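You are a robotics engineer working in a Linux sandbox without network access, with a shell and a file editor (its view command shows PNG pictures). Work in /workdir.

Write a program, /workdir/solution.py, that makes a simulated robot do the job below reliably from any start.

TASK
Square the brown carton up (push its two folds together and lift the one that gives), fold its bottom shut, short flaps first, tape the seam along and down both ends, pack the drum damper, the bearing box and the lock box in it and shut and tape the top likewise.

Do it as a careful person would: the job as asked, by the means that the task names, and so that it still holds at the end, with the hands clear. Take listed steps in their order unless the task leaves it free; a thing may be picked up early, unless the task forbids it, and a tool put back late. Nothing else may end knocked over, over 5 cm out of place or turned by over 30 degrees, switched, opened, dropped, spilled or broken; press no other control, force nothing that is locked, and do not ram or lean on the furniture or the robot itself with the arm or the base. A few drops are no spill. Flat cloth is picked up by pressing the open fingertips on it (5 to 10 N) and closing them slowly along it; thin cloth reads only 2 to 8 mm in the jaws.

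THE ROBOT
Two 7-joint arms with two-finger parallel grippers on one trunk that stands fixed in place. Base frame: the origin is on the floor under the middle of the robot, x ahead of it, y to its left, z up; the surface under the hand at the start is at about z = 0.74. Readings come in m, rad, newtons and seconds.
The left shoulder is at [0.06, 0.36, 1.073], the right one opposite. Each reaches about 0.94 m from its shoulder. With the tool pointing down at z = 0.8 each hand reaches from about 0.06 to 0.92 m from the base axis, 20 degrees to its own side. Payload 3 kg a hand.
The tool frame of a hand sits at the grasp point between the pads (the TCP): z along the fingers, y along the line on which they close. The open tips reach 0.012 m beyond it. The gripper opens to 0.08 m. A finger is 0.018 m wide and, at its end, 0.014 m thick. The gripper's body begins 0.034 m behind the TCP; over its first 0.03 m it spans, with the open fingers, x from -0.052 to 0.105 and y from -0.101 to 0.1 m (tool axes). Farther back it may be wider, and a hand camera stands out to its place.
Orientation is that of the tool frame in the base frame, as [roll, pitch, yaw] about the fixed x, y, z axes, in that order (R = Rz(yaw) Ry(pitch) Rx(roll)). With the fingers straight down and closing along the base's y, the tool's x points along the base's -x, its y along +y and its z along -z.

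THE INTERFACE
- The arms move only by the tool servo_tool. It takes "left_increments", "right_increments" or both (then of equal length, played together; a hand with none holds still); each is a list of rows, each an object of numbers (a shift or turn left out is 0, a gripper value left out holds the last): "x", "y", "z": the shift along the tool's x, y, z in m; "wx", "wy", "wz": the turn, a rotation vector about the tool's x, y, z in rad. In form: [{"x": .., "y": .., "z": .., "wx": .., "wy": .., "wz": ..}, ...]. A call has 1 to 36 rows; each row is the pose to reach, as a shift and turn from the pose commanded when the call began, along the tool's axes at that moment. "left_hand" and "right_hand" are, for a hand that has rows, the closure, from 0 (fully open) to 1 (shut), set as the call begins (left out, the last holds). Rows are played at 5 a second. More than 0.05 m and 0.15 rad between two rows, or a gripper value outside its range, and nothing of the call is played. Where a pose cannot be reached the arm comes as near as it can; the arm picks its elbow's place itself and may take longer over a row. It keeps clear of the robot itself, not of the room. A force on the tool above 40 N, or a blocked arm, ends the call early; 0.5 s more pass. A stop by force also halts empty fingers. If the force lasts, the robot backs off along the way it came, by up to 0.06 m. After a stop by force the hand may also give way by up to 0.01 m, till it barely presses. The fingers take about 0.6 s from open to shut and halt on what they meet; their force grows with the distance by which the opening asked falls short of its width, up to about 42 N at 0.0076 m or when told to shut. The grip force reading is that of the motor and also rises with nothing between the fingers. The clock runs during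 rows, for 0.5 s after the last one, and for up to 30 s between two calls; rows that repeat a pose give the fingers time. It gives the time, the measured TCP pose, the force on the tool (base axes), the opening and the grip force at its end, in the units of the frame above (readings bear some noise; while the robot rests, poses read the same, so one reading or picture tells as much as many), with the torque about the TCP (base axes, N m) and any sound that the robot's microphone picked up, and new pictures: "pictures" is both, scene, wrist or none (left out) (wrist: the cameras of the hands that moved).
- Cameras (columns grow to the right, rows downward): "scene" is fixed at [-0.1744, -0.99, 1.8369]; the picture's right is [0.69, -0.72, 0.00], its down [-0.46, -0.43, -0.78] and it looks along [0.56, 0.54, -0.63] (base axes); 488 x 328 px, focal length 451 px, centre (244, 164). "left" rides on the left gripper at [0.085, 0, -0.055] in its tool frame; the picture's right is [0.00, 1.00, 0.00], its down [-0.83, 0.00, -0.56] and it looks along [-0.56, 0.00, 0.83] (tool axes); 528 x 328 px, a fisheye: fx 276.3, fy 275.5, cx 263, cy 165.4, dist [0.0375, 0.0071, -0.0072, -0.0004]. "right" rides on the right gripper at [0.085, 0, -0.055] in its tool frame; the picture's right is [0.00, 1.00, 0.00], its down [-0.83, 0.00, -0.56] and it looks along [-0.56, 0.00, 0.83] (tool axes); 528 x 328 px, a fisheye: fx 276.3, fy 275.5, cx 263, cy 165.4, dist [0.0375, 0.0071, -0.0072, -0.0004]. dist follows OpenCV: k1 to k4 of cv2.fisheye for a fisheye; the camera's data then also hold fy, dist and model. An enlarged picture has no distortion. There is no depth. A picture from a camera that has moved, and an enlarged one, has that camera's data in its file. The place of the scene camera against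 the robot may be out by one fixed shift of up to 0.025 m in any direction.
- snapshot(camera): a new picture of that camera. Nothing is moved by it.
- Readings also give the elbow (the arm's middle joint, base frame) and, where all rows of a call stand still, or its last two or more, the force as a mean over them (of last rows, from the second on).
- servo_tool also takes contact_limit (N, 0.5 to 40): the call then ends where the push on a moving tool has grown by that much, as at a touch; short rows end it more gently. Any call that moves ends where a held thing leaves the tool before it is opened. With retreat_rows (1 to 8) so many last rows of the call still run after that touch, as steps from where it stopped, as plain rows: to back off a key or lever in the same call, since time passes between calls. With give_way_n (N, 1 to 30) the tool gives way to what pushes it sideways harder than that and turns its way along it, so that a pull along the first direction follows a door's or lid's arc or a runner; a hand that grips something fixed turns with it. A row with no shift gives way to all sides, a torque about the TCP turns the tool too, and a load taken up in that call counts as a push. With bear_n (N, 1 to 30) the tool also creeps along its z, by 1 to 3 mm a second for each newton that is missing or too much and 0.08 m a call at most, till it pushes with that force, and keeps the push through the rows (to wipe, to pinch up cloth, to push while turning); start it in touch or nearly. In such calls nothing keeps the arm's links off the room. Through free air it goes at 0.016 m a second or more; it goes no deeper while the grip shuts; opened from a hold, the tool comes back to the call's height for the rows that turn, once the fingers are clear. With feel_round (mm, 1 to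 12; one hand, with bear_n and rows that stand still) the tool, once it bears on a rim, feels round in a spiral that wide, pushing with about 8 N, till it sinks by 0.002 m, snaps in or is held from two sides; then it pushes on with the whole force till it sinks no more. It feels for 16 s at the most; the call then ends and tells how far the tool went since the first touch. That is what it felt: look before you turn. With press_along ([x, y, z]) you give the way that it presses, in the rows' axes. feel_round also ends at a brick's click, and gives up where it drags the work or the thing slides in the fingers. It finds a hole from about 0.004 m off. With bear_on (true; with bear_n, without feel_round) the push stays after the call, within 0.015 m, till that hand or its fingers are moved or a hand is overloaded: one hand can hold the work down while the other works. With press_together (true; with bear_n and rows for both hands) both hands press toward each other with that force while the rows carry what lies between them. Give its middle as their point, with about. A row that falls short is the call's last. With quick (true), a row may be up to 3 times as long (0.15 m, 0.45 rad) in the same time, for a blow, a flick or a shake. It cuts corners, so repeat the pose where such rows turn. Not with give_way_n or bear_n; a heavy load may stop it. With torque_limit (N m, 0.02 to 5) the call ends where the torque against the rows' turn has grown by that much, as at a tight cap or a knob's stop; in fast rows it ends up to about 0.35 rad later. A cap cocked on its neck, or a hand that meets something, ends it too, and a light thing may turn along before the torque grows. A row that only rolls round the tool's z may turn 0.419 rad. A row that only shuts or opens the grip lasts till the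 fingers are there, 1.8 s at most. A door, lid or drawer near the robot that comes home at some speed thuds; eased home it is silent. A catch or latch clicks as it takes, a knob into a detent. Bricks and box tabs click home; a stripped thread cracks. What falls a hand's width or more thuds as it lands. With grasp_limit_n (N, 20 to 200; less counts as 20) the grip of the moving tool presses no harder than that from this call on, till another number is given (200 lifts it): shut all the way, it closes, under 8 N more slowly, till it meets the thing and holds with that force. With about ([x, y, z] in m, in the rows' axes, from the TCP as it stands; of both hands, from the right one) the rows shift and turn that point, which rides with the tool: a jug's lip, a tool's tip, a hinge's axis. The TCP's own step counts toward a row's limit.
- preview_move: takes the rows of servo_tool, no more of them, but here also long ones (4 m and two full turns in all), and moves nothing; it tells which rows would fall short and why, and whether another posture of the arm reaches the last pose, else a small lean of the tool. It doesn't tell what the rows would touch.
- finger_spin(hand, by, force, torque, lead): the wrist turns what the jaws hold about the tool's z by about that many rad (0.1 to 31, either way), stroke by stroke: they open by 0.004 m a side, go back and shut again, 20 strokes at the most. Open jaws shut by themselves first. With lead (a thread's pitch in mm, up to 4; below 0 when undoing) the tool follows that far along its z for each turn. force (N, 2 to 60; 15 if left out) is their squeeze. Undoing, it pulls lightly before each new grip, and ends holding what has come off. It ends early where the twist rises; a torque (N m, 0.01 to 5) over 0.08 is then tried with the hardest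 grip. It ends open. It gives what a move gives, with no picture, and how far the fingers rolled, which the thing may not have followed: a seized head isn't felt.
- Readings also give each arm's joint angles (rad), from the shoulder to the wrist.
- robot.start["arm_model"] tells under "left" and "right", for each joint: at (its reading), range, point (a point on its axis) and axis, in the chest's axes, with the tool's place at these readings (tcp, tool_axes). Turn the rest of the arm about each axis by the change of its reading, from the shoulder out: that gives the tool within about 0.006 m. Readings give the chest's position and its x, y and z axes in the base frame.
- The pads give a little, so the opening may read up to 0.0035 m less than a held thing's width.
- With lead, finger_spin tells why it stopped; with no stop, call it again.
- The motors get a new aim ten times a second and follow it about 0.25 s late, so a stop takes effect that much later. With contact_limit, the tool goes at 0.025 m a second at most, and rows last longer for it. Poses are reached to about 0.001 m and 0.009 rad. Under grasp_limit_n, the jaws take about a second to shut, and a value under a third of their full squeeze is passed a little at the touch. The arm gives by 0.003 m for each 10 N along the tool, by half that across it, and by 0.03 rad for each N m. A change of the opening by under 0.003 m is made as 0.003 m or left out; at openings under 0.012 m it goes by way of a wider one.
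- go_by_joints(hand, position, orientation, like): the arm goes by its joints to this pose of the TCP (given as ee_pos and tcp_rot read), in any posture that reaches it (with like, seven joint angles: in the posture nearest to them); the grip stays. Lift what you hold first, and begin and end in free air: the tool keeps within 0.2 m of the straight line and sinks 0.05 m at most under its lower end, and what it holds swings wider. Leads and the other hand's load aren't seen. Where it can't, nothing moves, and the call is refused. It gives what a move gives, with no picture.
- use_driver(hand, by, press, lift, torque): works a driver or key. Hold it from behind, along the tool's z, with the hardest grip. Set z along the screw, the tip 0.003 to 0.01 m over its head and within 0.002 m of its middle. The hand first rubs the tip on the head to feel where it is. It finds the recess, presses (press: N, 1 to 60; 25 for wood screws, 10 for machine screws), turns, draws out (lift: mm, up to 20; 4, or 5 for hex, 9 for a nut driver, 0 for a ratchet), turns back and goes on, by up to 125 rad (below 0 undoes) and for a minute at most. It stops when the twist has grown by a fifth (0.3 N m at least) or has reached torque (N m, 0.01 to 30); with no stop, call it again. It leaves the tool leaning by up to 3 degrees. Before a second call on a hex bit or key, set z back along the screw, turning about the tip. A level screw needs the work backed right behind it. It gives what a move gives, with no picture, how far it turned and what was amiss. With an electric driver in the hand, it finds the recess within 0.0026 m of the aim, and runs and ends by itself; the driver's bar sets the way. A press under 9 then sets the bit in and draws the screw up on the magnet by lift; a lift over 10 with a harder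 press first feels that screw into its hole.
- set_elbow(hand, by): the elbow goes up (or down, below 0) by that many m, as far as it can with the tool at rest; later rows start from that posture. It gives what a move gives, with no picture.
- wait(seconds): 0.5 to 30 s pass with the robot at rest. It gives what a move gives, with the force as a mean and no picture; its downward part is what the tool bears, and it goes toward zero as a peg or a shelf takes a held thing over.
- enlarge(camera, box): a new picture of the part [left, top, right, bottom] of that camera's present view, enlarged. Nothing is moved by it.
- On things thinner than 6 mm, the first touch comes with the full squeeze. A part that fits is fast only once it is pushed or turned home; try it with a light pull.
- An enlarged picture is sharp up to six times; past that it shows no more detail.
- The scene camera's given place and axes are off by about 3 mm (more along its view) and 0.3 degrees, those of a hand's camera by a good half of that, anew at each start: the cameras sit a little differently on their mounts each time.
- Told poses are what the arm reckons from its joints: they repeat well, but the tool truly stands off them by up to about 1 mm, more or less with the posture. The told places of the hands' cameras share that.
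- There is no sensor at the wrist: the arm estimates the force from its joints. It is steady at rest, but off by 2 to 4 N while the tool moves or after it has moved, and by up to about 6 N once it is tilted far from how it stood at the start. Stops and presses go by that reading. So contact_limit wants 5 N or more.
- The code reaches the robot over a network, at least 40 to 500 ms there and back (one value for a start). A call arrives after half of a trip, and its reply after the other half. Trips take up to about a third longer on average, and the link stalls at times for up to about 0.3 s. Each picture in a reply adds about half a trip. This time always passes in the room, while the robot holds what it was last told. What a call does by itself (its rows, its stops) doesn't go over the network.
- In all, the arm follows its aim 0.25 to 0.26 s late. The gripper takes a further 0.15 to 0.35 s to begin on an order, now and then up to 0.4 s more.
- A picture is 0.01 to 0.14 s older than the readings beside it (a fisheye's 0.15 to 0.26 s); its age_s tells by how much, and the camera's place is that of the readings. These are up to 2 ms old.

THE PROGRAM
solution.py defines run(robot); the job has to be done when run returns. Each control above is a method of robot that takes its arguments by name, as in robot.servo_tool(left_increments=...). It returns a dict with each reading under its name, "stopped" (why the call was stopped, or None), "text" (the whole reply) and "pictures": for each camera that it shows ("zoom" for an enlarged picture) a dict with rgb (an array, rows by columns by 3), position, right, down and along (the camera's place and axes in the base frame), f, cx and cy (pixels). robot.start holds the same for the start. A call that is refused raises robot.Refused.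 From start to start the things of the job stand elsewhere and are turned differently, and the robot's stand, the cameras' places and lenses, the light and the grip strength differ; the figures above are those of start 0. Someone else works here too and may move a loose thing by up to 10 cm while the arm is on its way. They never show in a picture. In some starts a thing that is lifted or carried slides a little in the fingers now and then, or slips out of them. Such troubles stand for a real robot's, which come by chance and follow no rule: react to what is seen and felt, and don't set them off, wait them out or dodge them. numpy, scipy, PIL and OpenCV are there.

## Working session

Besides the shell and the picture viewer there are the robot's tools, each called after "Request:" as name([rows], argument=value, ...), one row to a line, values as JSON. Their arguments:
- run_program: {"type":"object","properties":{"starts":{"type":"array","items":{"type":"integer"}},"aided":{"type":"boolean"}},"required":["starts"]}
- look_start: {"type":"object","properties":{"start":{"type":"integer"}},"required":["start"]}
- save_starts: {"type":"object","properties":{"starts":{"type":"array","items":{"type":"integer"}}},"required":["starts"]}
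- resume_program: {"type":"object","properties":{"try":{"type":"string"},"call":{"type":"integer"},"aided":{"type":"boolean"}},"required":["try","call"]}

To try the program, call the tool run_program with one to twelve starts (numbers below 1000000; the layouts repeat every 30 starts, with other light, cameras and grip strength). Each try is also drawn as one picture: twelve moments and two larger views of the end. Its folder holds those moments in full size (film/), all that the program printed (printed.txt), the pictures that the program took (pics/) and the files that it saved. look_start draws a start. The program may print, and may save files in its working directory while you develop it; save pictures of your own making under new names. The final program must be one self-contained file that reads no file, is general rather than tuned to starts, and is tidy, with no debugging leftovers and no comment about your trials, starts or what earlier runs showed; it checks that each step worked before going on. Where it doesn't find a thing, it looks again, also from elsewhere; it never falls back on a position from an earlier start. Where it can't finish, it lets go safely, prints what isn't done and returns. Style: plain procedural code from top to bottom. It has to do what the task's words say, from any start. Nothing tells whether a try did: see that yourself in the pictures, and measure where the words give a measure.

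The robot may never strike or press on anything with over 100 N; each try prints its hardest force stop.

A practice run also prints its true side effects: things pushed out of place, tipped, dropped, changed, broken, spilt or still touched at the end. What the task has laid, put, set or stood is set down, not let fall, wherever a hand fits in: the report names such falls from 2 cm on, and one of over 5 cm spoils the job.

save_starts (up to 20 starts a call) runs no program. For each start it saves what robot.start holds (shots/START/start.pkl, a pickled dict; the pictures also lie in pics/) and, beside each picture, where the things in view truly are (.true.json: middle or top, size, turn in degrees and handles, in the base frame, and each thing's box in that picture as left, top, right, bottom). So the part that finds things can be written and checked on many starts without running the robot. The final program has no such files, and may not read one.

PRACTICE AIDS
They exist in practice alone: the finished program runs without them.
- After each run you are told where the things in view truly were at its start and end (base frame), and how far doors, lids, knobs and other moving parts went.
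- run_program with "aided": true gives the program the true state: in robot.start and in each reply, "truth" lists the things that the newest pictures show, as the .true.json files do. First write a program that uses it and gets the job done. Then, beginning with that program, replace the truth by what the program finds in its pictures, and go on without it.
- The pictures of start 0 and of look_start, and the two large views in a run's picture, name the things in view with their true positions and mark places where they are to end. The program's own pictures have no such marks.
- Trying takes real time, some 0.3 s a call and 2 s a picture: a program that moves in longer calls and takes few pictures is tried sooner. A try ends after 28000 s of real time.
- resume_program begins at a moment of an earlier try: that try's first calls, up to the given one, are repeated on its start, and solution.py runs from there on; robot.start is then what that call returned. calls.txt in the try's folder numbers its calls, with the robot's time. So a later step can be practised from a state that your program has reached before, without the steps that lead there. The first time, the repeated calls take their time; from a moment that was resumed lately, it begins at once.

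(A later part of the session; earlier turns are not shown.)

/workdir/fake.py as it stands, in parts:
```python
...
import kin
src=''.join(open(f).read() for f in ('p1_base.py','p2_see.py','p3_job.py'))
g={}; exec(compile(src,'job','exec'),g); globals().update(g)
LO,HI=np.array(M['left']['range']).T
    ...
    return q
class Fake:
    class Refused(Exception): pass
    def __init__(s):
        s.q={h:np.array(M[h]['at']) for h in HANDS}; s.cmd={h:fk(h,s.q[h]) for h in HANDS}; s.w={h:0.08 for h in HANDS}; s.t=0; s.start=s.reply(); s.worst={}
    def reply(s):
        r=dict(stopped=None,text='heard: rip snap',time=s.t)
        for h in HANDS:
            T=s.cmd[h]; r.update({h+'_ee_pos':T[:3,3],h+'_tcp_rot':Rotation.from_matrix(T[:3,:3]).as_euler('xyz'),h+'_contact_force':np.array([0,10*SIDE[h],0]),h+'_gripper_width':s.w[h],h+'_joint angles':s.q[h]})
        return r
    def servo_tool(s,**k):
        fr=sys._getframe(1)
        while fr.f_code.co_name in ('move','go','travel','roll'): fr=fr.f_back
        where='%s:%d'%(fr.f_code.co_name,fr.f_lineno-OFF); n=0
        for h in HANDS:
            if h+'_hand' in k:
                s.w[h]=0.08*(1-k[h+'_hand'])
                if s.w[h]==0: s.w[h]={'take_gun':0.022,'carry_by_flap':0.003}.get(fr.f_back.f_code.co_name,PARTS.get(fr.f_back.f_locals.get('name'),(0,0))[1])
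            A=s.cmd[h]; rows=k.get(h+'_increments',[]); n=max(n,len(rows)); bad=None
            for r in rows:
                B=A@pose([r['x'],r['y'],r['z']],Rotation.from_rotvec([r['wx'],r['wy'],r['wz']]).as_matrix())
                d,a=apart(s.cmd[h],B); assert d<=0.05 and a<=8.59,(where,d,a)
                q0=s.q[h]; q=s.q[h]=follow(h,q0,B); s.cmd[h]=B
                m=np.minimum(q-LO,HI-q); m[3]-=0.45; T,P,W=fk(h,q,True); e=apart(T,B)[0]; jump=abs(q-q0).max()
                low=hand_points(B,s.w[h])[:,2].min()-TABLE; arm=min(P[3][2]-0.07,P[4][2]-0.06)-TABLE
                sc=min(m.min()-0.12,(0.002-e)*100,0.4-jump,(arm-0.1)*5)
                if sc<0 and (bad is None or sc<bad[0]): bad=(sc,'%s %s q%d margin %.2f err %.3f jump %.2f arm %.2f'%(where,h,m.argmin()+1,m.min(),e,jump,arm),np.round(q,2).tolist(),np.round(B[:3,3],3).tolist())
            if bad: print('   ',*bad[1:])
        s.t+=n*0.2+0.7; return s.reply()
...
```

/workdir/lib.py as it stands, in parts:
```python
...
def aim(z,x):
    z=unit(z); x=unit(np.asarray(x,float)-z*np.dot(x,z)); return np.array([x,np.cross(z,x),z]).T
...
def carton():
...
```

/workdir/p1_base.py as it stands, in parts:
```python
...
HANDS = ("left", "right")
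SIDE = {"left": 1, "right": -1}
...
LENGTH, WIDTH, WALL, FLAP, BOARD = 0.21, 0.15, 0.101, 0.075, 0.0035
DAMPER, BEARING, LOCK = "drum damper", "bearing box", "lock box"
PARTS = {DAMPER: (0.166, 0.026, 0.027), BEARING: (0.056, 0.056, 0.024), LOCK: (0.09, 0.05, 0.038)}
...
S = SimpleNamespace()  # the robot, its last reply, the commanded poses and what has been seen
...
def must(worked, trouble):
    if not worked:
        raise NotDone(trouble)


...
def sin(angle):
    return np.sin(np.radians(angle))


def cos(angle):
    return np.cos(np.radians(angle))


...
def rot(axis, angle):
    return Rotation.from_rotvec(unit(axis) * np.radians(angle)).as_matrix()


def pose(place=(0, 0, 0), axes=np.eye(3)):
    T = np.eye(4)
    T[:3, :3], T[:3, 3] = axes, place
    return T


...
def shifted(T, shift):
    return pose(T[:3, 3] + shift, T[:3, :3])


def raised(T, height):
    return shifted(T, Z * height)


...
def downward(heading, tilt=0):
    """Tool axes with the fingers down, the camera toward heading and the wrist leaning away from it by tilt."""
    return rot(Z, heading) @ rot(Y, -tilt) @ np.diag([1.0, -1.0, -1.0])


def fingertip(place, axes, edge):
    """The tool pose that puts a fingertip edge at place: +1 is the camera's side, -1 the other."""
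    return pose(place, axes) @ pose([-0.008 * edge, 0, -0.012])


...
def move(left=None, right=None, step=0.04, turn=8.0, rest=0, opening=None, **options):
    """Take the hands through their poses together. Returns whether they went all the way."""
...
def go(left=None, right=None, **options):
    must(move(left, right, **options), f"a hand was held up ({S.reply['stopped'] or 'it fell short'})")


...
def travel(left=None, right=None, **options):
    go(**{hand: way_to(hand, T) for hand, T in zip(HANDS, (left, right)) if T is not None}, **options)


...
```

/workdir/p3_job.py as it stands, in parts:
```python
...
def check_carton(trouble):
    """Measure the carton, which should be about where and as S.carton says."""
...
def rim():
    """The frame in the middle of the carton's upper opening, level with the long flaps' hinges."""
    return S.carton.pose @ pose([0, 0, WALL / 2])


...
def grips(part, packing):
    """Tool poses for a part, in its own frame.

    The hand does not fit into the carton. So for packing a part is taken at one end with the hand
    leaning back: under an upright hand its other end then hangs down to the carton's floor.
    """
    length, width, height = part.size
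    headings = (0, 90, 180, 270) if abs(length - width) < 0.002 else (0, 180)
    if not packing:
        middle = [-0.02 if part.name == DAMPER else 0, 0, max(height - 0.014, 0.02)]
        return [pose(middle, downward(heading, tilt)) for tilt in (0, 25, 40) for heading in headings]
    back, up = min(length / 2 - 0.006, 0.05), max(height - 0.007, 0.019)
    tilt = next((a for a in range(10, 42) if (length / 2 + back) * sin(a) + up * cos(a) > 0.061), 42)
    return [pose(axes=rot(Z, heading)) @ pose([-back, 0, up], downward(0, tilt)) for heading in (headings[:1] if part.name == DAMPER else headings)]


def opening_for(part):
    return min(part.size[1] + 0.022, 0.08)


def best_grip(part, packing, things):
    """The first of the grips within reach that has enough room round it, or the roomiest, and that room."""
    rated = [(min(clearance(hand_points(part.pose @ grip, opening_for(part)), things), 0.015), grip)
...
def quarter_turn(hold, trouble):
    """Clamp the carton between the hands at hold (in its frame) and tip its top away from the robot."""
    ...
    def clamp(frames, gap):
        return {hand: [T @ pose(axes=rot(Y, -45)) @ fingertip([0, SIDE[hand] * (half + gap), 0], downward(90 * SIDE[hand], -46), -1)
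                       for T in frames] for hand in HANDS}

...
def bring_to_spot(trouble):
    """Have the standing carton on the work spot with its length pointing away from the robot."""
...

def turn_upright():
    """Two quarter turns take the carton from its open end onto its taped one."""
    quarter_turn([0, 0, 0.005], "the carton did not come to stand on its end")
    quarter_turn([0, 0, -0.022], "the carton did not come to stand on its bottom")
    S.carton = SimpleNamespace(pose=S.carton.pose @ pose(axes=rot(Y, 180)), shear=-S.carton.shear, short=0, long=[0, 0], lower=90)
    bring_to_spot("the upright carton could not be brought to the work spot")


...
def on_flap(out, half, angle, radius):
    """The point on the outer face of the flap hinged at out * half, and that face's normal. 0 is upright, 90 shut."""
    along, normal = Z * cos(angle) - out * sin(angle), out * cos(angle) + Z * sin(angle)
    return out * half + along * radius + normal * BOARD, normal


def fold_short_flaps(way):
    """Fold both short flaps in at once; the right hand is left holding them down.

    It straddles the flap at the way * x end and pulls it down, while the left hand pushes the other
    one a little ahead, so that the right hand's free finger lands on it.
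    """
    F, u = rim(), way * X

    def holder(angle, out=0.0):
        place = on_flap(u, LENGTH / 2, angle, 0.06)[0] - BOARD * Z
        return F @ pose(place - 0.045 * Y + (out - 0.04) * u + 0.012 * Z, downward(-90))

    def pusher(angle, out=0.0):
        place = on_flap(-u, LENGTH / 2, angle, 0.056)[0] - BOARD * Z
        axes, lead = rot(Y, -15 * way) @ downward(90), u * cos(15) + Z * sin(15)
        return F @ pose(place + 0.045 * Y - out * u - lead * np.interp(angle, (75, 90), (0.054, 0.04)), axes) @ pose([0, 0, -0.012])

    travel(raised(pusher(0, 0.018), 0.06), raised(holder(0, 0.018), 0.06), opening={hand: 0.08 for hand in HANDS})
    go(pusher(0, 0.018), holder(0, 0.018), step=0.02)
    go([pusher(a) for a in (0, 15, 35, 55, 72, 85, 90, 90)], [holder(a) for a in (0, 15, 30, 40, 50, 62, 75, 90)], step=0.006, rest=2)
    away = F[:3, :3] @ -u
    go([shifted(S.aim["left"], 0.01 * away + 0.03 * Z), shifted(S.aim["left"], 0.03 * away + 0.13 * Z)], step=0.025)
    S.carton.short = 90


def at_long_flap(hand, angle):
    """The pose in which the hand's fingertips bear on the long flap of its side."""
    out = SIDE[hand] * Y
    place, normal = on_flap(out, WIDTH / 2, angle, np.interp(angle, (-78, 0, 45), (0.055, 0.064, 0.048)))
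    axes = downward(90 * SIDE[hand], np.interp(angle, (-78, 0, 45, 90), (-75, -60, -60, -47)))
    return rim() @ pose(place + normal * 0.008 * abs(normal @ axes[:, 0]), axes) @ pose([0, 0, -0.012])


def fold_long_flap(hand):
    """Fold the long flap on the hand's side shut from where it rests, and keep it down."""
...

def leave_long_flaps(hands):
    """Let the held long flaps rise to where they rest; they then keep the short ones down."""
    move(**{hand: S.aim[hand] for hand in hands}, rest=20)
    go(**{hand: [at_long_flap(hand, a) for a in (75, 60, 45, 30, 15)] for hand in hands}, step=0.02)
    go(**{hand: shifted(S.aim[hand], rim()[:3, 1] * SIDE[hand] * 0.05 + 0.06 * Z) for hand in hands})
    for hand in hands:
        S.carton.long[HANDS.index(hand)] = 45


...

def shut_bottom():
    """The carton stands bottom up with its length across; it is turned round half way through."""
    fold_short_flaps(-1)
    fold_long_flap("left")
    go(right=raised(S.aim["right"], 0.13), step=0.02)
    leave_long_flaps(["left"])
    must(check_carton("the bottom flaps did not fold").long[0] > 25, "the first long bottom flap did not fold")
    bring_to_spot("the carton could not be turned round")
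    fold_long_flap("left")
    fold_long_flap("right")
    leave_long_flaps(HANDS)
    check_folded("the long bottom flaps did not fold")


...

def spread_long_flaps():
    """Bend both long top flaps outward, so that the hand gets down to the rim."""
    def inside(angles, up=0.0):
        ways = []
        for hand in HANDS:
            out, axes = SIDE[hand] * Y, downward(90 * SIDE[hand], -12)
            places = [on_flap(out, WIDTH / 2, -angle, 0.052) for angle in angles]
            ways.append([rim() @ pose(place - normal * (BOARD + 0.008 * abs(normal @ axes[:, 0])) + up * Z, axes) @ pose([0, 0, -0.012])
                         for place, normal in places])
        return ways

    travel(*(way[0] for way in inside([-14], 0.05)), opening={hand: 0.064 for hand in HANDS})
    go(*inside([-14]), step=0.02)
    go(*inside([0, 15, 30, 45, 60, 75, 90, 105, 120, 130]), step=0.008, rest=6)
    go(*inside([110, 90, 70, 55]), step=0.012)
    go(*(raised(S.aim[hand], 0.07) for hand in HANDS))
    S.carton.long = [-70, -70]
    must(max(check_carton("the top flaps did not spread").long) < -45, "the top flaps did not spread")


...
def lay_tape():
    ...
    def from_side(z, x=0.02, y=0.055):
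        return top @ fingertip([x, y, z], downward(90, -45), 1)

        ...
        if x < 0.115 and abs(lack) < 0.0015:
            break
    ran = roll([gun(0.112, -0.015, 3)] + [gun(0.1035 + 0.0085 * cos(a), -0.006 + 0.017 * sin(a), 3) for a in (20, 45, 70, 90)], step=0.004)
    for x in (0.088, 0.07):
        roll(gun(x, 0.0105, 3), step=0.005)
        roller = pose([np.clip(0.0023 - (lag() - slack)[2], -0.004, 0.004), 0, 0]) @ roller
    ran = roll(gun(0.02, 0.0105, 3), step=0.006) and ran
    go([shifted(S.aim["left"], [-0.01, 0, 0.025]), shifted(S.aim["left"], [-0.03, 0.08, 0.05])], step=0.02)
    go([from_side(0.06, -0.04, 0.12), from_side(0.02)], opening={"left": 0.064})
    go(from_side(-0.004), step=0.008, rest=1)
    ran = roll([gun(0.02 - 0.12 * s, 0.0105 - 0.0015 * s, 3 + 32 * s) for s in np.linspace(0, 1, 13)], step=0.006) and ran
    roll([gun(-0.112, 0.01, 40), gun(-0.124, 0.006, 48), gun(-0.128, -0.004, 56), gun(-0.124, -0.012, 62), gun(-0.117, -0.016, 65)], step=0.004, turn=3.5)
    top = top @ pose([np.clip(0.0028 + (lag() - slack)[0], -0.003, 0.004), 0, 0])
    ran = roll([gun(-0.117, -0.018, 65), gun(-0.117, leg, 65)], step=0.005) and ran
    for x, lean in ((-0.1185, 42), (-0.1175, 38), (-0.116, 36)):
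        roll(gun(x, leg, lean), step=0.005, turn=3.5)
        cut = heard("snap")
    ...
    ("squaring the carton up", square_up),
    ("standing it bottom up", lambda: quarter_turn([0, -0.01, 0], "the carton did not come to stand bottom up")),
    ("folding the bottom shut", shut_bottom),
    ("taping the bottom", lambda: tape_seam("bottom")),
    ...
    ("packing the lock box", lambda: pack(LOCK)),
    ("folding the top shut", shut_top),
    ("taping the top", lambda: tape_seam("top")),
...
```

```bash
cd /workdir && python3 - <<'E'
s=open('p3_job.py').read()
old=s[s.index("    if not packing:\n        middle"):s.index("def opening_for")]
new='''    back, up = min(length / 2 - 0.006, 0.05), max(height - 0.007, 0.019)
    if packing:
        tilt = next((a for a in range(10, 42) if (length / 2 + back) * sin(a) + up * cos(a) > 0.061), 42)
        ways = [(heading, back, up, tilt) for heading in (headings[:1] if part.name == DAMPER else headings)]
    else:
        middle, up = 0.02 * (part.name == DAMPER), max(height - 0.014, 0.02)
        ways = [(heading, x, up, tilt) for x, tilt in ((middle, 0), (middle, 25), (0.7 * back, 25), (back, 35)) for heading in headings]
    return [pose(axes=rot(Z, heading)) @ pose([-x, 0, z], downward(0, tilt)) for heading, x, z, tilt in ways]


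'''
s=s.replace(old,new); open('p3_job.py','w').write(s)
E
time python3 fake.py 3
```

```text
start 3
    pick_up:173 left q2 margin 0.51 err 0.000 jump 0.00 arm 0.08 [0.09, 1.22, 0.17, 1.17, -0.4, 0.16, -2.94] [0.873, 0.161, 0.764]
    set_jaws:-53 left q2 margin 0.51 err 0.000 jump 0.00 arm 0.08 [0.09, 1.22, 0.17, 1.17, -0.4, 0.16, -2.94] [0.873, 0.161, 0.764]
    set_down:191 left q6 margin 0.22 err 0.000 jump 0.01 arm 0.08 [-0.03, 0.82, -0.12, 2.04, -0.4, -0.35, -2.81] [0.716, 0.4, 0.763]
    set_jaws:-53 left q6 margin 0.22 err 0.000 jump 0.00 arm 0.08 [-0.03, 0.82, -0.12, 2.04, -0.4, -0.35, -2.81] [0.716, 0.4, 0.763]
   staged [([0.73, 0.31], 0), ([0.64, 0.19], 45), ([0.76, 0.4], 0)]
    quarter_turn:349 left q7 margin 0.00 err 0.000 jump 0.11 arm 0.20 [0.26, 0.63, 0.15, 1.95, 2.21, 0.58, -3.64] [0.658, 0.063, 0.83]
    quarter_turn:349 right q7 margin 0.07 err 0.000 jump 0.08 arm 0.20 [0.08, 0.54, 0.01, 2.12, 1.95, 0.8, -3.57] [0.658, -0.223, 0.83]
    quarter_turn:350 left q7 margin 0.00 err 0.000 jump 0.01 arm 0.20 [0.28, 0.64, 0.16, 1.93, 2.23, 0.56, -3.65] [0.658, 0.05, 0.83]
    quarter_turn:350 right q7 margin 0.06 err 0.000 jump 0.01 arm 0.20 [0.11, 0.55, 0.03, 2.11, 1.99, 0.77, -3.58] [0.658, -0.198, 0.83]
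    quarter_turn:351 left q7 margin 0.02 err 0.000 jump 0.03 arm 0.21 [0.3, 0.63, 0.16, 1.92, 2.23, 0.54, -3.63] [0.658, 0.038, 0.842]
    quarter_turn:351 right q7 margin 0.09 err 0.000 jump 0.03 arm 0.21 [0.12, 0.52, 0.03, 2.12, 1.98, 0.76, -3.56] [0.658, -0.198, 0.842]
    fold_long_flap:438 left q7 margin 0.03 err 0.006 jump 1.44 arm 0.39 [2.32, 0.51, -1.52, 2.24, -1.2, 0.38, 2.05] [0.48, -0.08, 1.056]
    fold_long_flap:439 left q7 margin 0.01 err 0.000 jump 0.08 arm 0.31 [2.01, 0.88, -1.36, 2.15, -1.0, 0.08, 2.07] [0.54, -0.08, 0.979]
    fold_long_flap:440 left q7 margin 0.01 err 0.000 jump 0.00 arm 0.31 [2.01, 0.88, -1.36, 2.15, -1.0, 0.08, 2.07] [0.54, -0.08, 0.979]
    leave_long_flaps:446 left q7 margin 0.08 err 0.000 jump 0.13 arm 0.30 [1.76, 0.86, -1.2, 2.0, -0.99, 0.06, 2.0] [0.595, -0.08, 0.96]
    lay_tape:625 left q4 margin 0.32 err 0.000 jump 0.50 arm 0.29 [0.16, 0.26, 0.26, 2.27, -0.96, -0.15, 0.74] [0.583, 0.018, 0.986]
    lay_tape:627 right q4 margin 0.02 err 0.000 jump 0.00 arm 0.36 [0.13, -0.14, 0.07, 2.56, 1.73, 1.45, 0.1] [0.462, -0.081, 1.095]
    lay_tape:628 right q4 margin -0.24 err 0.000 jump 0.03 arm 0.30 [0.15, -0.18, 0.11, 2.83, 1.81, 1.47, -0.6] [0.371, -0.081, 1.021]
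    lay_tape:628 right q4 margin -0.23 err 0.000 jump 0.00 arm 0.29 [0.15, -0.13, 0.11, 2.82, 1.81, 1.47, -0.69] [0.372, -0.081, 1.01]
    lay_tape:630 right q4 margin -0.22 err 0.000 jump 0.01 arm 0.29 [0.15, -0.12, 0.11, 2.81, 1.81, 1.47, -0.69] [0.375, -0.081, 1.008]
    lay_tape:632 right q4 margin -0.19 err 0.000 jump 0.04 arm 0.26 [0.14, -0.01, 0.1, 2.78, 1.8, 1.48, -0.75] [0.378, -0.081, 0.979]
    lay_tape:636 right q4 margin -0.20 err 0.000 jump 0.02 arm 0.30 [0.15, -0.15, 0.1, 2.79, 1.8, 1.46, -0.24] [0.385, -0.081, 1.025]
    lay_tape:637 right q4 margin -0.23 err 0.000 jump 0.09 arm 0.39 [0.12, -0.49, 0.05, 2.82, 1.7, 1.47, 0.07] [0.38, -0.108, 1.125]
    put_gun_back:570 right q4 margin 0.07 err 0.000 jump 0.10 arm 0.39 [-0.14, -0.2, -0.31, 2.52, 1.14, 1.83, -0.07] [0.431, -0.315, 1.117]
    quarter_turn:349 left q7 margin 0.03 err 0.000 jump 0.08 arm 0.24 [0.18, 0.59, 0.31, 1.92, 2.19, 0.45, -3.62] [0.658, 0.033, 0.872]
    quarter_turn:350 left q7 margin 0.01 err 0.000 jump 0.01 arm 0.24 [0.22, 0.62, 0.31, 1.87, 2.23, 0.41, -3.64] [0.658, 0.008, 0.872]
    quarter_turn:351 left q7 margin 0.04 err 0.000 jump 0.03 arm 0.25 [0.21, 0.59, 0.32, 1.88, 2.21, 0.4, -3.61] [0.658, 0.008, 0.884]
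    quarter_turn:349 left q7 margin 0.02 err 0.000 jump 0.09 arm 0.25 [0.2, 0.49, 0.27, 2.04, 2.23, 0.5, -3.63] [0.631, 0.046, 0.884]
    quarter_turn:349 right q7 margin 0.10 err 0.000 jump 0.08 arm 0.22 [0.34, 0.45, -0.18, 2.22, 2.04, 0.84, -3.55] [0.631, -0.193, 0.854]
    quarter_turn:350 left q7 margin 0.01 err 0.000 jump 0.01 arm 0.22 [0.45, 0.57, 0.07, 1.97, 2.33, 0.54, -3.63] [0.631, 0.008, 0.854]
    quarter_turn:350 right q7 margin 0.09 err 0.000 jump 0.01 arm 0.22 [0.37, 0.45, -0.16, 2.2, 2.08, 0.8, -3.56] [0.631, -0.168, 0.854]
    quarter_turn:351 left q7 margin 0.04 err 0.000 jump 0.03 arm 0.24 [0.44, 0.55, 0.08, 1.97, 2.32, 0.52, -3.61] [0.631, 0.008, 0.866]
    quarter_turn:351 right q7 margin 0.11 err 0.000 jump 0.03 arm 0.23 [0.37, 0.42, -0.16, 2.21, 2.07, 0.79, -3.53] [0.631, -0.168, 0.866]
    lay_tape:625 left q5 margin 0.00 err 0.029 jump 0.11 arm 0.23 [-0.08, 1.09, 0.7, 1.25, -2.86, -0.57, 1.6] [0.657, -0.022, 0.882]
    lay_tape:626 left q5 margin 0.00 err 0.028 jump 0.02 arm 0.22 [-0.07, 1.11, 0.69, 1.24, -2.86, -0.57, 1.59] [0.657, -0.022, 0.874]
    lay_tape:627 right q4 margin 0.03 err 0.000 jump 0.02 arm 0.30 [-0.07, 0.04, 0.27, 2.56, 1.74, 1.46, -0.08] [0.462, -0.081, 1.023]
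    lay_tape:628 right q4 margin -0.18 err 0.000 jump 0.03 arm 0.24 [-0.05, 0.08, 0.29, 2.77, 1.8, 1.48, -0.78] [0.372, -0.081, 0.954]
    lay_tape:628 right q4 margin -0.17 err 0.000 jump 0.00 arm 0.22 [-0.05, 0.14, 0.29, 2.75, 1.79, 1.47, -0.9] [0.372, -0.081, 0.938]
    lay_tape:630 right q4 margin -0.16 err 0.000 jump 0.01 arm 0.22 [-0.05, 0.15, 0.29, 2.74, 1.79, 1.47, -0.9] [0.375, -0.081, 0.936]
    lay_tape:632 right q4 margin -0.11 err 0.000 jump 0.04 arm 0.19 [-0.05, 0.27, 0.27, 2.7, 1.77, 1.46, -0.94] [0.378, -0.081, 0.907]
    lay_tape:636 right q4 margin -0.15 err 0.000 jump 0.02 arm 0.24 [-0.06, 0.1, 0.29, 2.74, 1.78, 1.47, -0.44] [0.385, -0.081, 0.954]
    lay_tape:637 left q5 margin 0.00 err 0.038 jump 0.05 arm 0.34 [-0.44, 0.8, 0.92, 1.59, -2.86, -0.57, 1.62] [0.64, 0.073, 1.012]
    lay_tape:637 right q4 margin -0.24 err 0.000 jump 0.09 arm 0.33 [-0.09, -0.29, 0.25, 2.83, 1.73, 1.55, -0.14] [0.38, -0.108, 1.054]
    put_gun_back:570 right q4 margin 0.05 err 0.000 jump 0.09 arm 0.34 [-0.39, -0.05, -0.06, 2.53, 1.13, 1.8, -0.23] [0.431, -0.315, 1.051]
    stand_by:36 left q5 margin 0.00 err 0.080 jump 0.15 arm 0.45 [0.24, 0.28, 0.11, 1.78, -2.86, -0.57, 1.76] [0.62, 0.11, 1.1]
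The carton is packed and taped at the bottom and the top.
   time 616
real	0m5.390s
user	0m5.537s
sys	0m0.032s
```

```bash
cd /workdir && python3 - <<'E'
s=open('p3_job.py').read()
old=s[s.index("def shut_bottom():"):s.index("def spread_long_flaps")]
new='''def fold_shut(which):
    fold_short_flaps()
    fold_long_flap("left")
    go(right=raised(S.aim["right"], 0.12), step=0.02)
    fold_long_flap("right")
    leave_long_flaps()
    must(min(check_carton(f"the carton was upset while its {which} was folded").long) > 18, f"the {which} flaps did not fold")


'''
s=s.replace(old,new)
old=s[s.index("def leave_long_flaps(hands):"):s.index("def fold_shut")]
new='''def leave_long_flaps():
    """Let the held long flaps rise to where they rest; they then keep the short ones down."""
    move(*(S.aim[hand] for hand in HANDS), rest=20)
    go(*([at_long_flap(hand, a) for a in (75, 60, 45, 30, 15)] for hand in HANDS), step=0.02)
    go(*(shifted(S.aim[hand], rim()[:3, 1] * SIDE[hand] * 0.05 + 0.06 * Z) for hand in HANDS))
    S.carton.long = [45, 45]


'''
s=s.replace(old,new)
old=s[s.index("def fold_short_flaps(way):"):s.index("def at_long_flap")]
new='''def fold_short_flaps():
    """Fold both short flaps in at once; the right hand is left holding them down.

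    It straddles the far flap and pulls it down, while the left hand pushes the near one
    a little ahead, so that the right hand's free finger lands on it.
    """
    def holder(angle, out=0.0):
        place = on_flap(X, LENGTH / 2, angle, 0.06)[0] - BOARD * Z
        return rim() @ pose(place + [out - 0.04, -0.045, 0.012], downward(-90))

    def pusher(angle, out=0.0):
        place = on_flap(-X, LENGTH / 2, angle, 0.056)[0] - BOARD * Z
        lean, behind = rot(Y, -15), np.interp(angle, (75, 90), (0.054, 0.04))
        return rim() @ pose(place + [-out, 0.045, 0] - lean @ X * behind, lean @ downward(90)) @ pose([0, 0, -0.012])

    travel(raised(pusher(0, 0.018), 0.06), raised(holder(0, 0.018), 0.06), opening={hand: 0.08 for hand in HANDS})
    go(pusher(0, 0.018), holder(0, 0.018), step=0.02)
    go([pusher(a) for a in (0, 15, 35, 55, 72, 85, 90, 90)], [holder(a) for a in (0, 15, 30, 40, 50, 62, 75, 90)], step=0.006, rest=2)
    go([shifted(S.aim["left"], [-0.01, 0, 0.03]), shifted(S.aim["left"], [-0.03, 0, 0.13])], step=0.025)
    S.carton.short = 90


'''
s=s.replace(old,new)
s=s.replace('''    ("standing it bottom up", lambda: quarter_turn([0, -0.01, 0], "the carton did not come to stand bottom up")),
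    ("folding the bottom shut", shut_bottom),''','''    ("standing it bottom up", stand_bottom_up),
    ("folding the bottom shut", lambda: fold_shut("bottom")),''').replace('("folding the top shut", shut_top)','("folding the top shut", lambda: fold_shut("top"))')
s=s.replace('''def turn_upright():''','''def stand_bottom_up():
    quarter_turn([0, -0.01, 0], "the carton did not come to stand bottom up")
    bring_to_spot("the carton could not be turned round")


def turn_upright():''')
s=s.replace("pose(axes=rot(Y, -45)) @ fingertip([0, SIDE","pose(axes=rot(Y, -50)) @ fingertip([0, SIDE")
open('p3_job.py','w').write(s)
s=open('fake.py').read()
s=s.replace("m=np.minimum(q-LO,HI-q); m[3]-=0.45;","m=np.minimum(q-LO-0.45*(np.arange(7)==3),HI-q);")
s=s.replace("            if bad: print","            if rows and TRACE and where.startswith(TRACE): print('      T',where,h,np.round(s.q[h],2).tolist())\n            if bad: print").replace("class Fake:","import os; TRACE=os.environ.get('TRACE')\nclass Fake:")
s=s.replace("('move','go','travel','roll')","('move','go','travel','roll','set_jaws','lift_to')").replace("fr.f_back.f_code.co_name,PARTS.get(fr.f_back.f_locals","fr.f_code.co_name,PARTS.get(fr.f_locals")
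open('fake.py','w').write(s)
E
python3 -c "
import numpy as np
from scipy.spatial.transform import Rotation as R
print(R.from_rotvec([0,-np.radians(15),0]).as_matrix()@[1,0,0])"; TRACE=lay_tape python3 fake.py 3 | grep -v "T lay.*right"
```

```text
[0.96592583 0.         0.25881905]
start 3
    pick_up:173 left q2 margin 0.51 err 0.000 jump 0.00 arm 0.08 [0.09, 1.22, 0.17, 1.17, -0.4, 0.16, -2.94] [0.873, 0.161, 0.764]
    pick_up:174 left q2 margin 0.51 err 0.000 jump 0.00 arm 0.08 [0.09, 1.22, 0.17, 1.17, -0.4, 0.16, -2.94] [0.873, 0.161, 0.764]
    set_down:191 left q6 margin 0.22 err 0.000 jump 0.01 arm 0.08 [-0.03, 0.82, -0.12, 2.04, -0.4, -0.35, -2.81] [0.716, 0.4, 0.763]
    set_down:192 left q6 margin 0.22 err 0.000 jump 0.00 arm 0.08 [-0.03, 0.82, -0.12, 2.04, -0.4, -0.35, -2.81] [0.716, 0.4, 0.763]
   staged [([0.73, 0.31], 0), ([0.64, 0.19], 45), ([0.76, 0.4], 0)]
    quarter_turn:348 left q7 margin 0.03 err 0.000 jump 0.18 arm 0.28 [0.12, 0.41, 0.24, 2.09, 2.12, 0.57, -3.62] [0.658, 0.103, 0.92]
    quarter_turn:349 left q7 margin 0.01 err 0.000 jump 0.10 arm 0.22 [0.53, 0.55, -0.16, 2.04, 2.28, 0.72, -3.63] [0.658, 0.076, 0.86]
    quarter_turn:349 right q7 margin 0.00 err 0.000 jump 0.07 arm 0.22 [0.08, 0.47, -0.02, 2.17, 1.97, 0.85, -3.65] [0.658, -0.236, 0.86]
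    quarter_turn:350 left q7 margin 0.02 err 0.000 jump 0.01 arm 0.19 [0.66, 0.64, -0.27, 2.0, 2.36, 0.77, -3.63] [0.658, 0.059, 0.83]
    quarter_turn:350 right q7 margin 0.01 err 0.000 jump 0.01 arm 0.19 [0.43, 0.57, -0.31, 2.14, 2.14, 0.94, -3.64] [0.658, -0.198, 0.83]
    quarter_turn:351 left q7 margin 0.03 err 0.000 jump 0.03 arm 0.20 [0.68, 0.63, -0.26, 1.97, 2.38, 0.73, -3.61] [0.658, 0.038, 0.842]
    quarter_turn:351 right q7 margin 0.02 err 0.000 jump 0.03 arm 0.20 [0.43, 0.54, -0.31, 2.15, 2.12, 0.93, -3.63] [0.658, -0.198, 0.842]
      T lay_tape:588 left [0.89, 0.33, -0.18, 1.91, -0.86, 0.52, 1.41]
      T lay_tape:589 left [0.91, 0.43, -0.22, 1.91, -0.96, 0.43, 1.54]
      T lay_tape:590 left [0.91, 0.45, -0.23, 1.91, -0.98, 0.42, 1.57]
      T lay_tape:591 left [0.92, 0.5, -0.25, 1.9, -1.02, 0.39, 1.62]
      T lay_tape:607 left [0.91, 0.22, -0.3, 2.18, -1.11, 0.36, 1.62]
      T lay_tape:608 left [-0.61, 1.32, 1.36, 1.79, -0.84, 0.66, -0.76]
    lay_tape:608 left q6 margin 0.47 err 0.000 jump 0.49 arm 0.29 [-0.33, 0.36, 0.75, 2.26, -0.97, -0.11, 0.53] [0.585, 0.021, 0.987]
      T lay_tape:609 left [-0.6, 1.35, 1.33, 1.78, -0.86, 0.63, -0.77]
      T lay_tape:620 left [-0.92, 1.23, 1.63, 1.92, -0.71, 0.88, -0.78]
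    quarter_turn:348 left q7 margin 0.11 err 0.000 jump 0.20 arm 0.32 [0.11, 0.35, 0.32, 2.06, 2.1, 0.48, -3.54] [0.658, 0.073, 0.962]
    quarter_turn:349 left q7 margin 0.02 err 0.000 jump 0.09 arm 0.29 [0.13, 0.43, 0.31, 2.02, 2.18, 0.48, -3.63] [0.658, 0.059, 0.932]
    quarter_turn:349 right q7 margin 0.01 err 0.000 jump 0.23 arm 0.23 [0.16, 0.45, -0.0, 2.16, 2.04, 0.79, -3.64] [0.658, -0.193, 0.872]
    quarter_turn:350 left q7 margin 0.03 err 0.000 jump 0.01 arm 0.23 [0.62, 0.59, -0.13, 1.93, 2.36, 0.61, -3.62] [0.658, 0.008, 0.872]
    quarter_turn:350 right q7 margin 0.00 err 0.000 jump 0.01 arm 0.23 [0.2, 0.46, -0.0, 2.14, 2.09, 0.76, -3.65] [0.658, -0.168, 0.872]
    quarter_turn:351 left q7 margin 0.05 err 0.000 jump 0.03 arm 0.24 [0.62, 0.56, -0.13, 1.93, 2.35, 0.59, -3.6] [0.658, 0.008, 0.884]
    quarter_turn:351 right q7 margin 0.03 err 0.000 jump 0.03 arm 0.24 [0.2, 0.43, 0.0, 2.15, 2.07, 0.75, -3.62] [0.658, -0.168, 0.884]
    quarter_turn:348 left q7 margin 0.04 err 0.000 jump 0.19 arm 0.30 [0.21, 0.32, 0.21, 2.14, 2.2, 0.54, -3.61] [0.631, 0.073, 0.944]
    quarter_turn:349 left q7 margin 0.00 err 0.000 jump 0.20 arm 0.27 [0.42, 0.39, 0.02, 2.12, 2.28, 0.6, -3.64] [0.631, 0.059, 0.914]
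    quarter_turn:349 right q7 margin 0.01 err 0.000 jump 0.08 arm 0.24 [0.27, 0.37, -0.15, 2.27, 2.05, 0.84, -3.63] [0.631, -0.206, 0.884]
    quarter_turn:350 left q7 margin 0.02 err 0.000 jump 0.01 arm 0.21 [0.78, 0.57, -0.31, 2.05, 2.43, 0.73, -3.63] [0.631, 0.029, 0.854]
    quarter_turn:350 right q7 margin 0.02 err 0.000 jump 0.01 arm 0.21 [0.63, 0.49, -0.43, 2.24, 2.21, 0.93, -3.63] [0.631, -0.168, 0.854]
    quarter_turn:351 left q7 margin 0.03 err 0.000 jump 0.03 arm 0.23 [0.8, 0.56, -0.3, 2.02, 2.44, 0.68, -3.62] [0.631, 0.008, 0.866]
    quarter_turn:351 right q7 margin 0.04 err 0.000 jump 0.03 arm 0.23 [0.63, 0.46, -0.44, 2.24, 2.19, 0.92, -3.61] [0.631, -0.168, 0.866]
      T lay_tape:588 left [0.92, 0.45, -0.24, 1.91, -0.98, 0.41, 1.57]
      T lay_tape:589 left [0.95, 0.58, -0.29, 1.88, -1.07, 0.34, 1.71]
      T lay_tape:590 left [0.95, 0.6, -0.3, 1.87, -1.09, 0.33, 1.74]
      T lay_tape:591 left [0.97, 0.65, -0.32, 1.85, -1.12, 0.3, 1.79]
      T lay_tape:607 left [0.99, 0.39, -0.42, 2.13, -1.3, 0.25, 1.86]
      T lay_tape:608 left [-0.08, 1.09, 0.7, 1.25, -2.86, -0.57, 1.6]
    lay_tape:608 left q5 margin 0.00 err 0.029 jump 0.11 arm 0.23 [-0.08, 1.09, 0.7, 1.25, -2.86, -0.57, 1.6] [0.657, -0.022, 0.882]
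      T lay_tape:609 left [-0.06, 1.14, 0.68, 1.21, -2.86, -0.57, 1.58]
    lay_tape:609 left q5 margin 0.00 err 0.028 jump 0.02 arm 0.22 [-0.07, 1.11, 0.69, 1.24, -2.86, -0.57, 1.59] [0.657, -0.022, 0.874]
      T lay_tape:620 left [-0.44, 0.8, 0.92, 1.59, -2.86, -0.57, 1.62]
    lay_tape:620 left q5 margin 0.00 err 0.038 jump 0.05 arm 0.34 [-0.44, 0.8, 0.92, 1.59, -2.86, -0.57, 1.62] [0.64, 0.073, 1.012]
    stand_by:36 left q5 margin 0.00 err 0.080 jump 0.15 arm 0.45 [0.24, 0.28, 0.11, 1.78, -2.86, -0.57, 1.76] [0.62, 0.11, 1.1]
The carton is packed and taped at the bottom and the top.
   time 597
```

```bash
cd /workdir && cat e18.py | head -70; grep -n "q\b\|\[" runs/034*/printed.txt | cut -c1-230 | sed -n 1,50p
```

```text
def run(robot):
    begin(robot); S.scene=snap(); C=carton()
    F=pose([*C[:2,3],0.8465],rot(Z,np.degrees(np.arctan2(-C[1,0],-C[0,0]))))
    jump('right',pose([0.66,-0.5,1.0],DOWN),NATURAL); snap('right')
    jump('left',pose([0.55,0.15,1.05],DOWN),NATURAL)
    g=S.truth['red tape gun']; G=pose([*g['centre'][:2],0.74],rot(Z,g['yaw'])); T=G@GRIP
    def press(h,x=-0.055,tilt=40): return F@pose([x,0,h],rot(Y,-tilt)@DOWN)@pose([-0.008,0,-0.012])
    def side(h,x=0.02,y=0.055,lean=45):
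        t=np.radians(lean); return F@pose([x,y,h],aim([0,-np.cos(t),-np.sin(t)],[0,np.sin(t),-np.cos(t)]))@pose([-0.008,0,-0.012])
    move(right=[shifted(T,[0,0,0.08]),T],left=[shifted(press(0.11),[0,0.05,0]),press(0.075)],grip={'right':0.4,'left':0.0},rest=1)
    move(grip={'right':1},left=press(0.03),step=0.01,rest=2,pictures='scene'); carton()
    move(grip={'left':0.35},left=press(0.022),rest=3,pictures='scene'); carton()
    move(right=shifted(T,[0,0,0.10]),left=press(-0.004),step=0.015,rest=1,pictures='scene'); carton(); joints()
    move(right=[pose([0.68,-0.5,0.98],T[:3,:3]),gun_tool([0.05,-0.25,0.04],20,F),gun_tool([0.135,-0.1,0.04],15,F),gun_tool([0.135,0,0.02],10,F),gun_tool([0.135,0,-0.055],3,F)],step=0.03,turn=0.12,rest=2,pictures='scene'); real_roller(F); joints()
    G=lambda x,z,lean: gun_tool([x,0,z],lean,F)
    def go(path,**k):
        move(right=path,rest=2,pictures='scene',**k); real_roller(F); carton()
    go(G(0.112,-0.06,3),step=0.004)
    go(G(0.112,-0.015,3),step=0.005)
    go([G(0.1035+0.0085*np.cos(a),-0.006+0.017*np.sin(a),3) for a in np.radians((20,45,70,90))]+[G(0.08,0.0105,3)],step=0.004)
    go(G(0.02,0.0105,3),step=0.006)
    L=S.cmd['left']
    move(left=[shifted(L,[-0.01,0,0.025]),shifted(L,[-0.03,0.08,0.05])],step=0.015,pictures='scene'); carton()
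    move(left=[side(0.06,-0.04,0.12),side(0.02)],grip={'left':0.2},turn=0.14)
    move(left=side(-0.004),step=0.008,rest=2,pictures='scene'); status(); carton()
    go([G(0.02-0.12*s,0.0105-0.0015*s,3+32*s) for s in np.linspace(0,1,13)],step=0.006)
    go([G(-0.112,0.010,40),G(-0.124,0.006,48),G(-0.128,-0.004,56),G(-0.124,-0.012,62),G(-0.117,-0.016,65)],step=0.004,turn=0.06)
    go(G(-0.117,-0.062,65),step=0.005); joints()
    go([G(-0.1185,-0.062,50),G(-0.1185,-0.062,42)],step=0.005,turn=0.06)
    go(G(-0.16,-0.062,42),step=0.008)
    move(left=[side(0.05),side(0.15,0,0.15)],right=[G(-0.17,0.05,42),shifted(G(-0.17,0.05,42),[0,-0.2,0])],pictures='scene'); carton()
    robot.wait(seconds=20)
    jump('left',looking(at(F,[-0.22,0.05,0.2]),at(F,[-0.03,0,0]),-Z)); snap('left'); carton()
1:   C [0.6742, -0.1128, 0.7923] x [-0.999, 0.039, -0.0] z [0.0, 0.0, 1.0] err 0.0023 bb=90 bt=34 bw=92 fb=90 ft=34 lb=90 lt=88 lw=88 rb=90 rt=88 rw=88
2:t600.0 r [0.66, -0.4999, 1.0] F[1.5, 1.7, -1.7] w0.064  
3:t604.5 l [0.5503, 0.15, 1.0504] F[-0.2, -2.0, -3.1] w0.064  
4:t607.8 l [0.6179, -0.1111, 0.9358] F[-1.5, -0.3, -1.7] w0.0799 r [0.8013, -0.5725, 0.7695] F[0.3, 0.6, -1.4] w0.048  
5:t610.1 l [0.6176, -0.1108, 0.8913] F[0.6, -2.3, -0.6] w0.0799 r [0.8013, -0.5724, 0.7698] F[-1.3, 1.5, -1.1] w0.022  
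6:   C [0.6743, -0.1127, 0.7923] x [-0.999, 0.038, 0.001] z [0.001, -0.001, 1.0] err 0.0022 bb=90 bt=49 bw=92 fb=90 ft=50 lb=90 lt=89 lw=88 rt=89 rw=88
7:t612.0 l [0.6172, -0.1108, 0.8847] F[0.7, -2.2, 0.3] w0.0526  
8:   C [0.6743, -0.1126, 0.7924] x [-0.999, 0.037, -0.001] z [-0.001, 0.0, 1.0] err 0.0021 bb=90 bt=63 bw=92 fb=90 ft=64 lb=90 lt=89 lw=88 rb=90 rt=89
9:t614.8 l [0.6181, -0.1112, 0.8608] F[0.3, -1.0, 6.5] w0.0517 r [0.8008, -0.5716, 0.8695] F[1.3, 0.6, -4.6] w0.0218  
10:   C [0.6743, -0.1126, 0.7924] x [-0.999, 0.037, -0.001] z [-0.001, 0.0, 1.0] err 0.0021 bb=90 bt=88 bw=92 fb=90 ft=89 lb=90 lt=90 lw=88 rb=90 rt=90
11:   q left [0.738, 0.696, -0.035, 1.721, -1.234, 0.419, 1.772] [0.259, 0.1828, 1.263]
12:   q right [-0.367, 0.967, 0.145, 1.103, -0.136, 1.086, -0.642] [0.35, -0.4589, 1.1848]
13:t623.0 r [0.8179, -0.1189, 1.0282] F[4.9, -0.8, -2.6] w0.0218  
14:t624.9 r [0.8324, -0.12, 0.9768] F[5.3, -0.9, -3.4] w0.0218  
15:   turn in grip 0.4 roller [ 0.1338 -0.0006 -0.0551] told [ 0.1351 -0.0006 -0.0553]
16:   q left [0.738, 0.696, -0.035, 1.721, -1.234, 0.419, 1.772] [0.259, 0.1831, 1.2622]
17:   q right [-0.159, 1.121, 0.403, 1.028, 1.286, 1.332, 0.991] [0.3789, -0.378, 1.142]
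18:t627.6 r [0.8115, -0.1201, 0.972] F[8.6, 1.1, -1.7] w0.022  
19:   # ['heard: rip']
20:   turn in grip 0.0 roller [ 0.1186 -0.0012 -0.0606] told [ 0.1187 -0.0012 -0.0606]
21:   C [0.674, -0.1128, 0.7924] x [-0.999, 0.039, -0.001] z [-0.001, 0.002, 1.0] err 0.0020 bb=90 bt=89 bw=92 fb=90 ft=90 lb=90 lt=90 lw=88 rb=90 rw=88
22:t630.9 r [0.8108, -0.1196, 1.0172] F[6.7, -0.2, -3.2] w0.0221  
23:   # ['heard: snap, rip, rip']
24:   turn in grip -0.3 roller [ 0.1184 -0.0009 -0.0154] told [ 0.1174 -0.0009 -0.0153]
25:   C [0.6739, -0.1128, 0.7924] x [-0.999, 0.039, -0.001] z [-0.001, 0.002, 1.0] err 0.0021 bb=90 bt=89 bw=92 fb=90 ft=90 lb=90 lt=90 lw=88 rb=90 rw=88
26:t635.4 r [0.7775, -0.1179, 1.0448] F[7.6, -0.6, 6.0] w0.022  
27:   # ['heard: rip, rip']
28:   turn in grip 1.0 roller [0.0765 0.0001 0.0132] told [0.0796 0.0001 0.0128]
29:   C [0.6738, -0.1128, 0.7924] x [-0.999, 0.039, -0.0] z [-0.0, 0.002, 1.0] err 0.0022 bb=90 bt=90 bw=92 fb=90 ft=90 lb=90 lt=90 lw=88 rb=90 rw=88
30:t638.9 r [0.7179, -0.1151, 1.0446] F[6.0, -2.5, 6.8] w0.0218  
31:   # ['heard: rip, rip']
32:   turn in grip 0.4 roller [0.0187 0.0002 0.0128] told [0.02   0.0002 0.0126]
33:   C [0.6738, -0.1128, 0.7924] x [-0.999, 0.04, -0.001] z [-0.001, 0.0, 1.0] err 0.0022 bb=90 bt=90 bw=92 fb=90 ft=90 lb=90 lt=90 lw=88 rb=90 rt=90
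34:t641.6 l [0.5876, -0.0311, 0.9069] F[1.1, -1.8, -4.8] w0.0524  
35:   C [0.6738, -0.1128, 0.7924] x [-0.999, 0.04, -0.001] z [-0.001, 0.0, 1.0] err 0.0022 bb=90 bt=90 bw=92 fb=90 ft=90 lb=90 lt=90 lw=88 rb=90 rt=90
36:t648.2 l [0.6962, -0.0562, 0.8807] F[1.9, 0.0, -3.3] w0.0644  
37:t650.1 l [0.6963, -0.0557, 0.8598] F[1.5, -1.8, 2.7] w0.0643  
38:t650.1 l [0.6963, -0.0557, 0.8598] F[1.5, -1.8, 2.7] w0.0643 r [0.7177, -0.1149, 1.0445] F[5.8, -0.8, 3.9] w0.0218  
39:   C [0.6738, -0.1132, 0.7923] x [-0.999, 0.039, -0.0] z [-0.0, 0.002, 1.0] err 0.0022 bb=90 bt=90 bw=92 fb=90 ft=90 lt=90 lw=88 rb=90 rt=90 rw=88
40:t658.4 r [0.5553, -0.109, 1.0375] F[5.6, -0.8, 6.5] w0.022  
41:   # ['heard: rip, rip, rip, rip, rip']
42:t662.5 r [0.4962, -0.107, 1.027] F[7.0, 0.4, 4.9] w0.022  
43:   # ['heard: rip, rip']
44:   turn in grip 0.2 roller [-0.0982 -0.0004  0.0114] told [-0.0977 -0.0004  0.0117]
45:   C [0.6738, -0.1132, 0.7923] x [-0.999, 0.039, -0.002] z [-0.002, 0.002, 1.0] err 0.0023 bb=90 bt=90 bw=92 fb=90 ft=90 lt=90 lw=88 rb=90 rt=90 rw=88
46:t670.8 r [0.4026, -0.1028, 0.9419] F[1.5, -1.5, -1.0] w0.022  
47:   # ['heard: rip']
48:t672.5 r [0.4033, -0.1025, 0.9381] F[1.2, -1.4, -1.7] w0.0223  
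49:   # ['heard: rip']
50:   turn in grip 1.4 roller [-0.1228  0.0013 -0.0223] told [-0.12    0.0014 -0.0186]
```

```bash
cd /workdir && python3 - <<'E'
s=open('p3_job.py').read()
s=s.replace("pose(axes=rot(Y, -50)) @ fingertip([0, SIDE","pose(axes=rot(Y, -38)) @ fingertip([0, SIDE")
s=s.replace('''    go([from_side(0.06, -0.04, 0.12), from_side(0.02)], opening={"left": 0.064})''','''    go([top @ pose([-0.07, 0.14, 0.08], downward(150)), top @ pose([-0.02, 0.13, 0.07], downward(95, -10)), from_side(0.02)], opening={"left": 0.064})''')
open('p3_job.py','w').write(s)
E
TRACE=lay_tape python3 fake.py 3 | grep -v "T lay.*right"
```

```text
start 3
    pick_up:173 left q2 margin 0.51 err 0.000 jump 0.00 arm 0.08 [0.09, 1.22, 0.17, 1.17, -0.4, 0.16, -2.94] [0.873, 0.161, 0.764]
    pick_up:174 left q2 margin 0.51 err 0.000 jump 0.00 arm 0.08 [0.09, 1.22, 0.17, 1.17, -0.4, 0.16, -2.94] [0.873, 0.161, 0.764]
    set_down:191 left q6 margin 0.22 err 0.000 jump 0.01 arm 0.08 [-0.03, 0.82, -0.12, 2.04, -0.4, -0.35, -2.81] [0.716, 0.4, 0.763]
    set_down:192 left q6 margin 0.22 err 0.000 jump 0.00 arm 0.08 [-0.03, 0.82, -0.12, 2.04, -0.4, -0.35, -2.81] [0.716, 0.4, 0.763]
   staged [([0.73, 0.31], 0), ([0.64, 0.19], 45), ([0.76, 0.4], 0)]
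      T lay_tape:588 left [0.88, 0.33, -0.18, 1.91, -0.86, 0.52, 1.41]
      T lay_tape:589 left [0.9, 0.43, -0.22, 1.91, -0.96, 0.43, 1.55]
      T lay_tape:590 left [0.91, 0.45, -0.23, 1.91, -0.98, 0.42, 1.57]
      T lay_tape:591 left [0.92, 0.5, -0.25, 1.9, -1.02, 0.39, 1.62]
      T lay_tape:607 left [0.9, 0.22, -0.3, 2.17, -1.11, 0.36, 1.62]
      T lay_tape:608 left [0.1, 0.55, 0.42, 1.79, 0.85, 0.66, -1.78]
      T lay_tape:609 left [0.1, 0.6, 0.43, 1.78, 0.87, 0.63, -1.82]
      T lay_tape:620 left [-0.05, 0.21, 0.38, 1.91, 0.85, 0.95, -1.74]
      T lay_tape:588 left [0.95, 0.46, -0.27, 1.91, -0.96, 0.4, 1.56]
      T lay_tape:589 left [0.98, 0.58, -0.32, 1.88, -1.05, 0.33, 1.7]
      T lay_tape:590 left [0.98, 0.6, -0.33, 1.88, -1.06, 0.31, 1.72]
      T lay_tape:591 left [0.99, 0.66, -0.35, 1.86, -1.1, 0.28, 1.78]
      T lay_tape:607 left [1.03, 0.4, -0.46, 2.14, -1.28, 0.24, 1.85]
      T lay_tape:608 left [-0.24, 0.86, 0.84, 1.82, 0.36, 0.42, -1.59]
      T lay_tape:609 left [-0.23, 0.91, 0.82, 1.8, 0.35, 0.39, -1.61]
      T lay_tape:620 left [-0.63, 0.51, 1.06, 2.0, 0.5, 0.66, -1.63]
The carton is packed and taped at the bottom and the top.
   time 596
```

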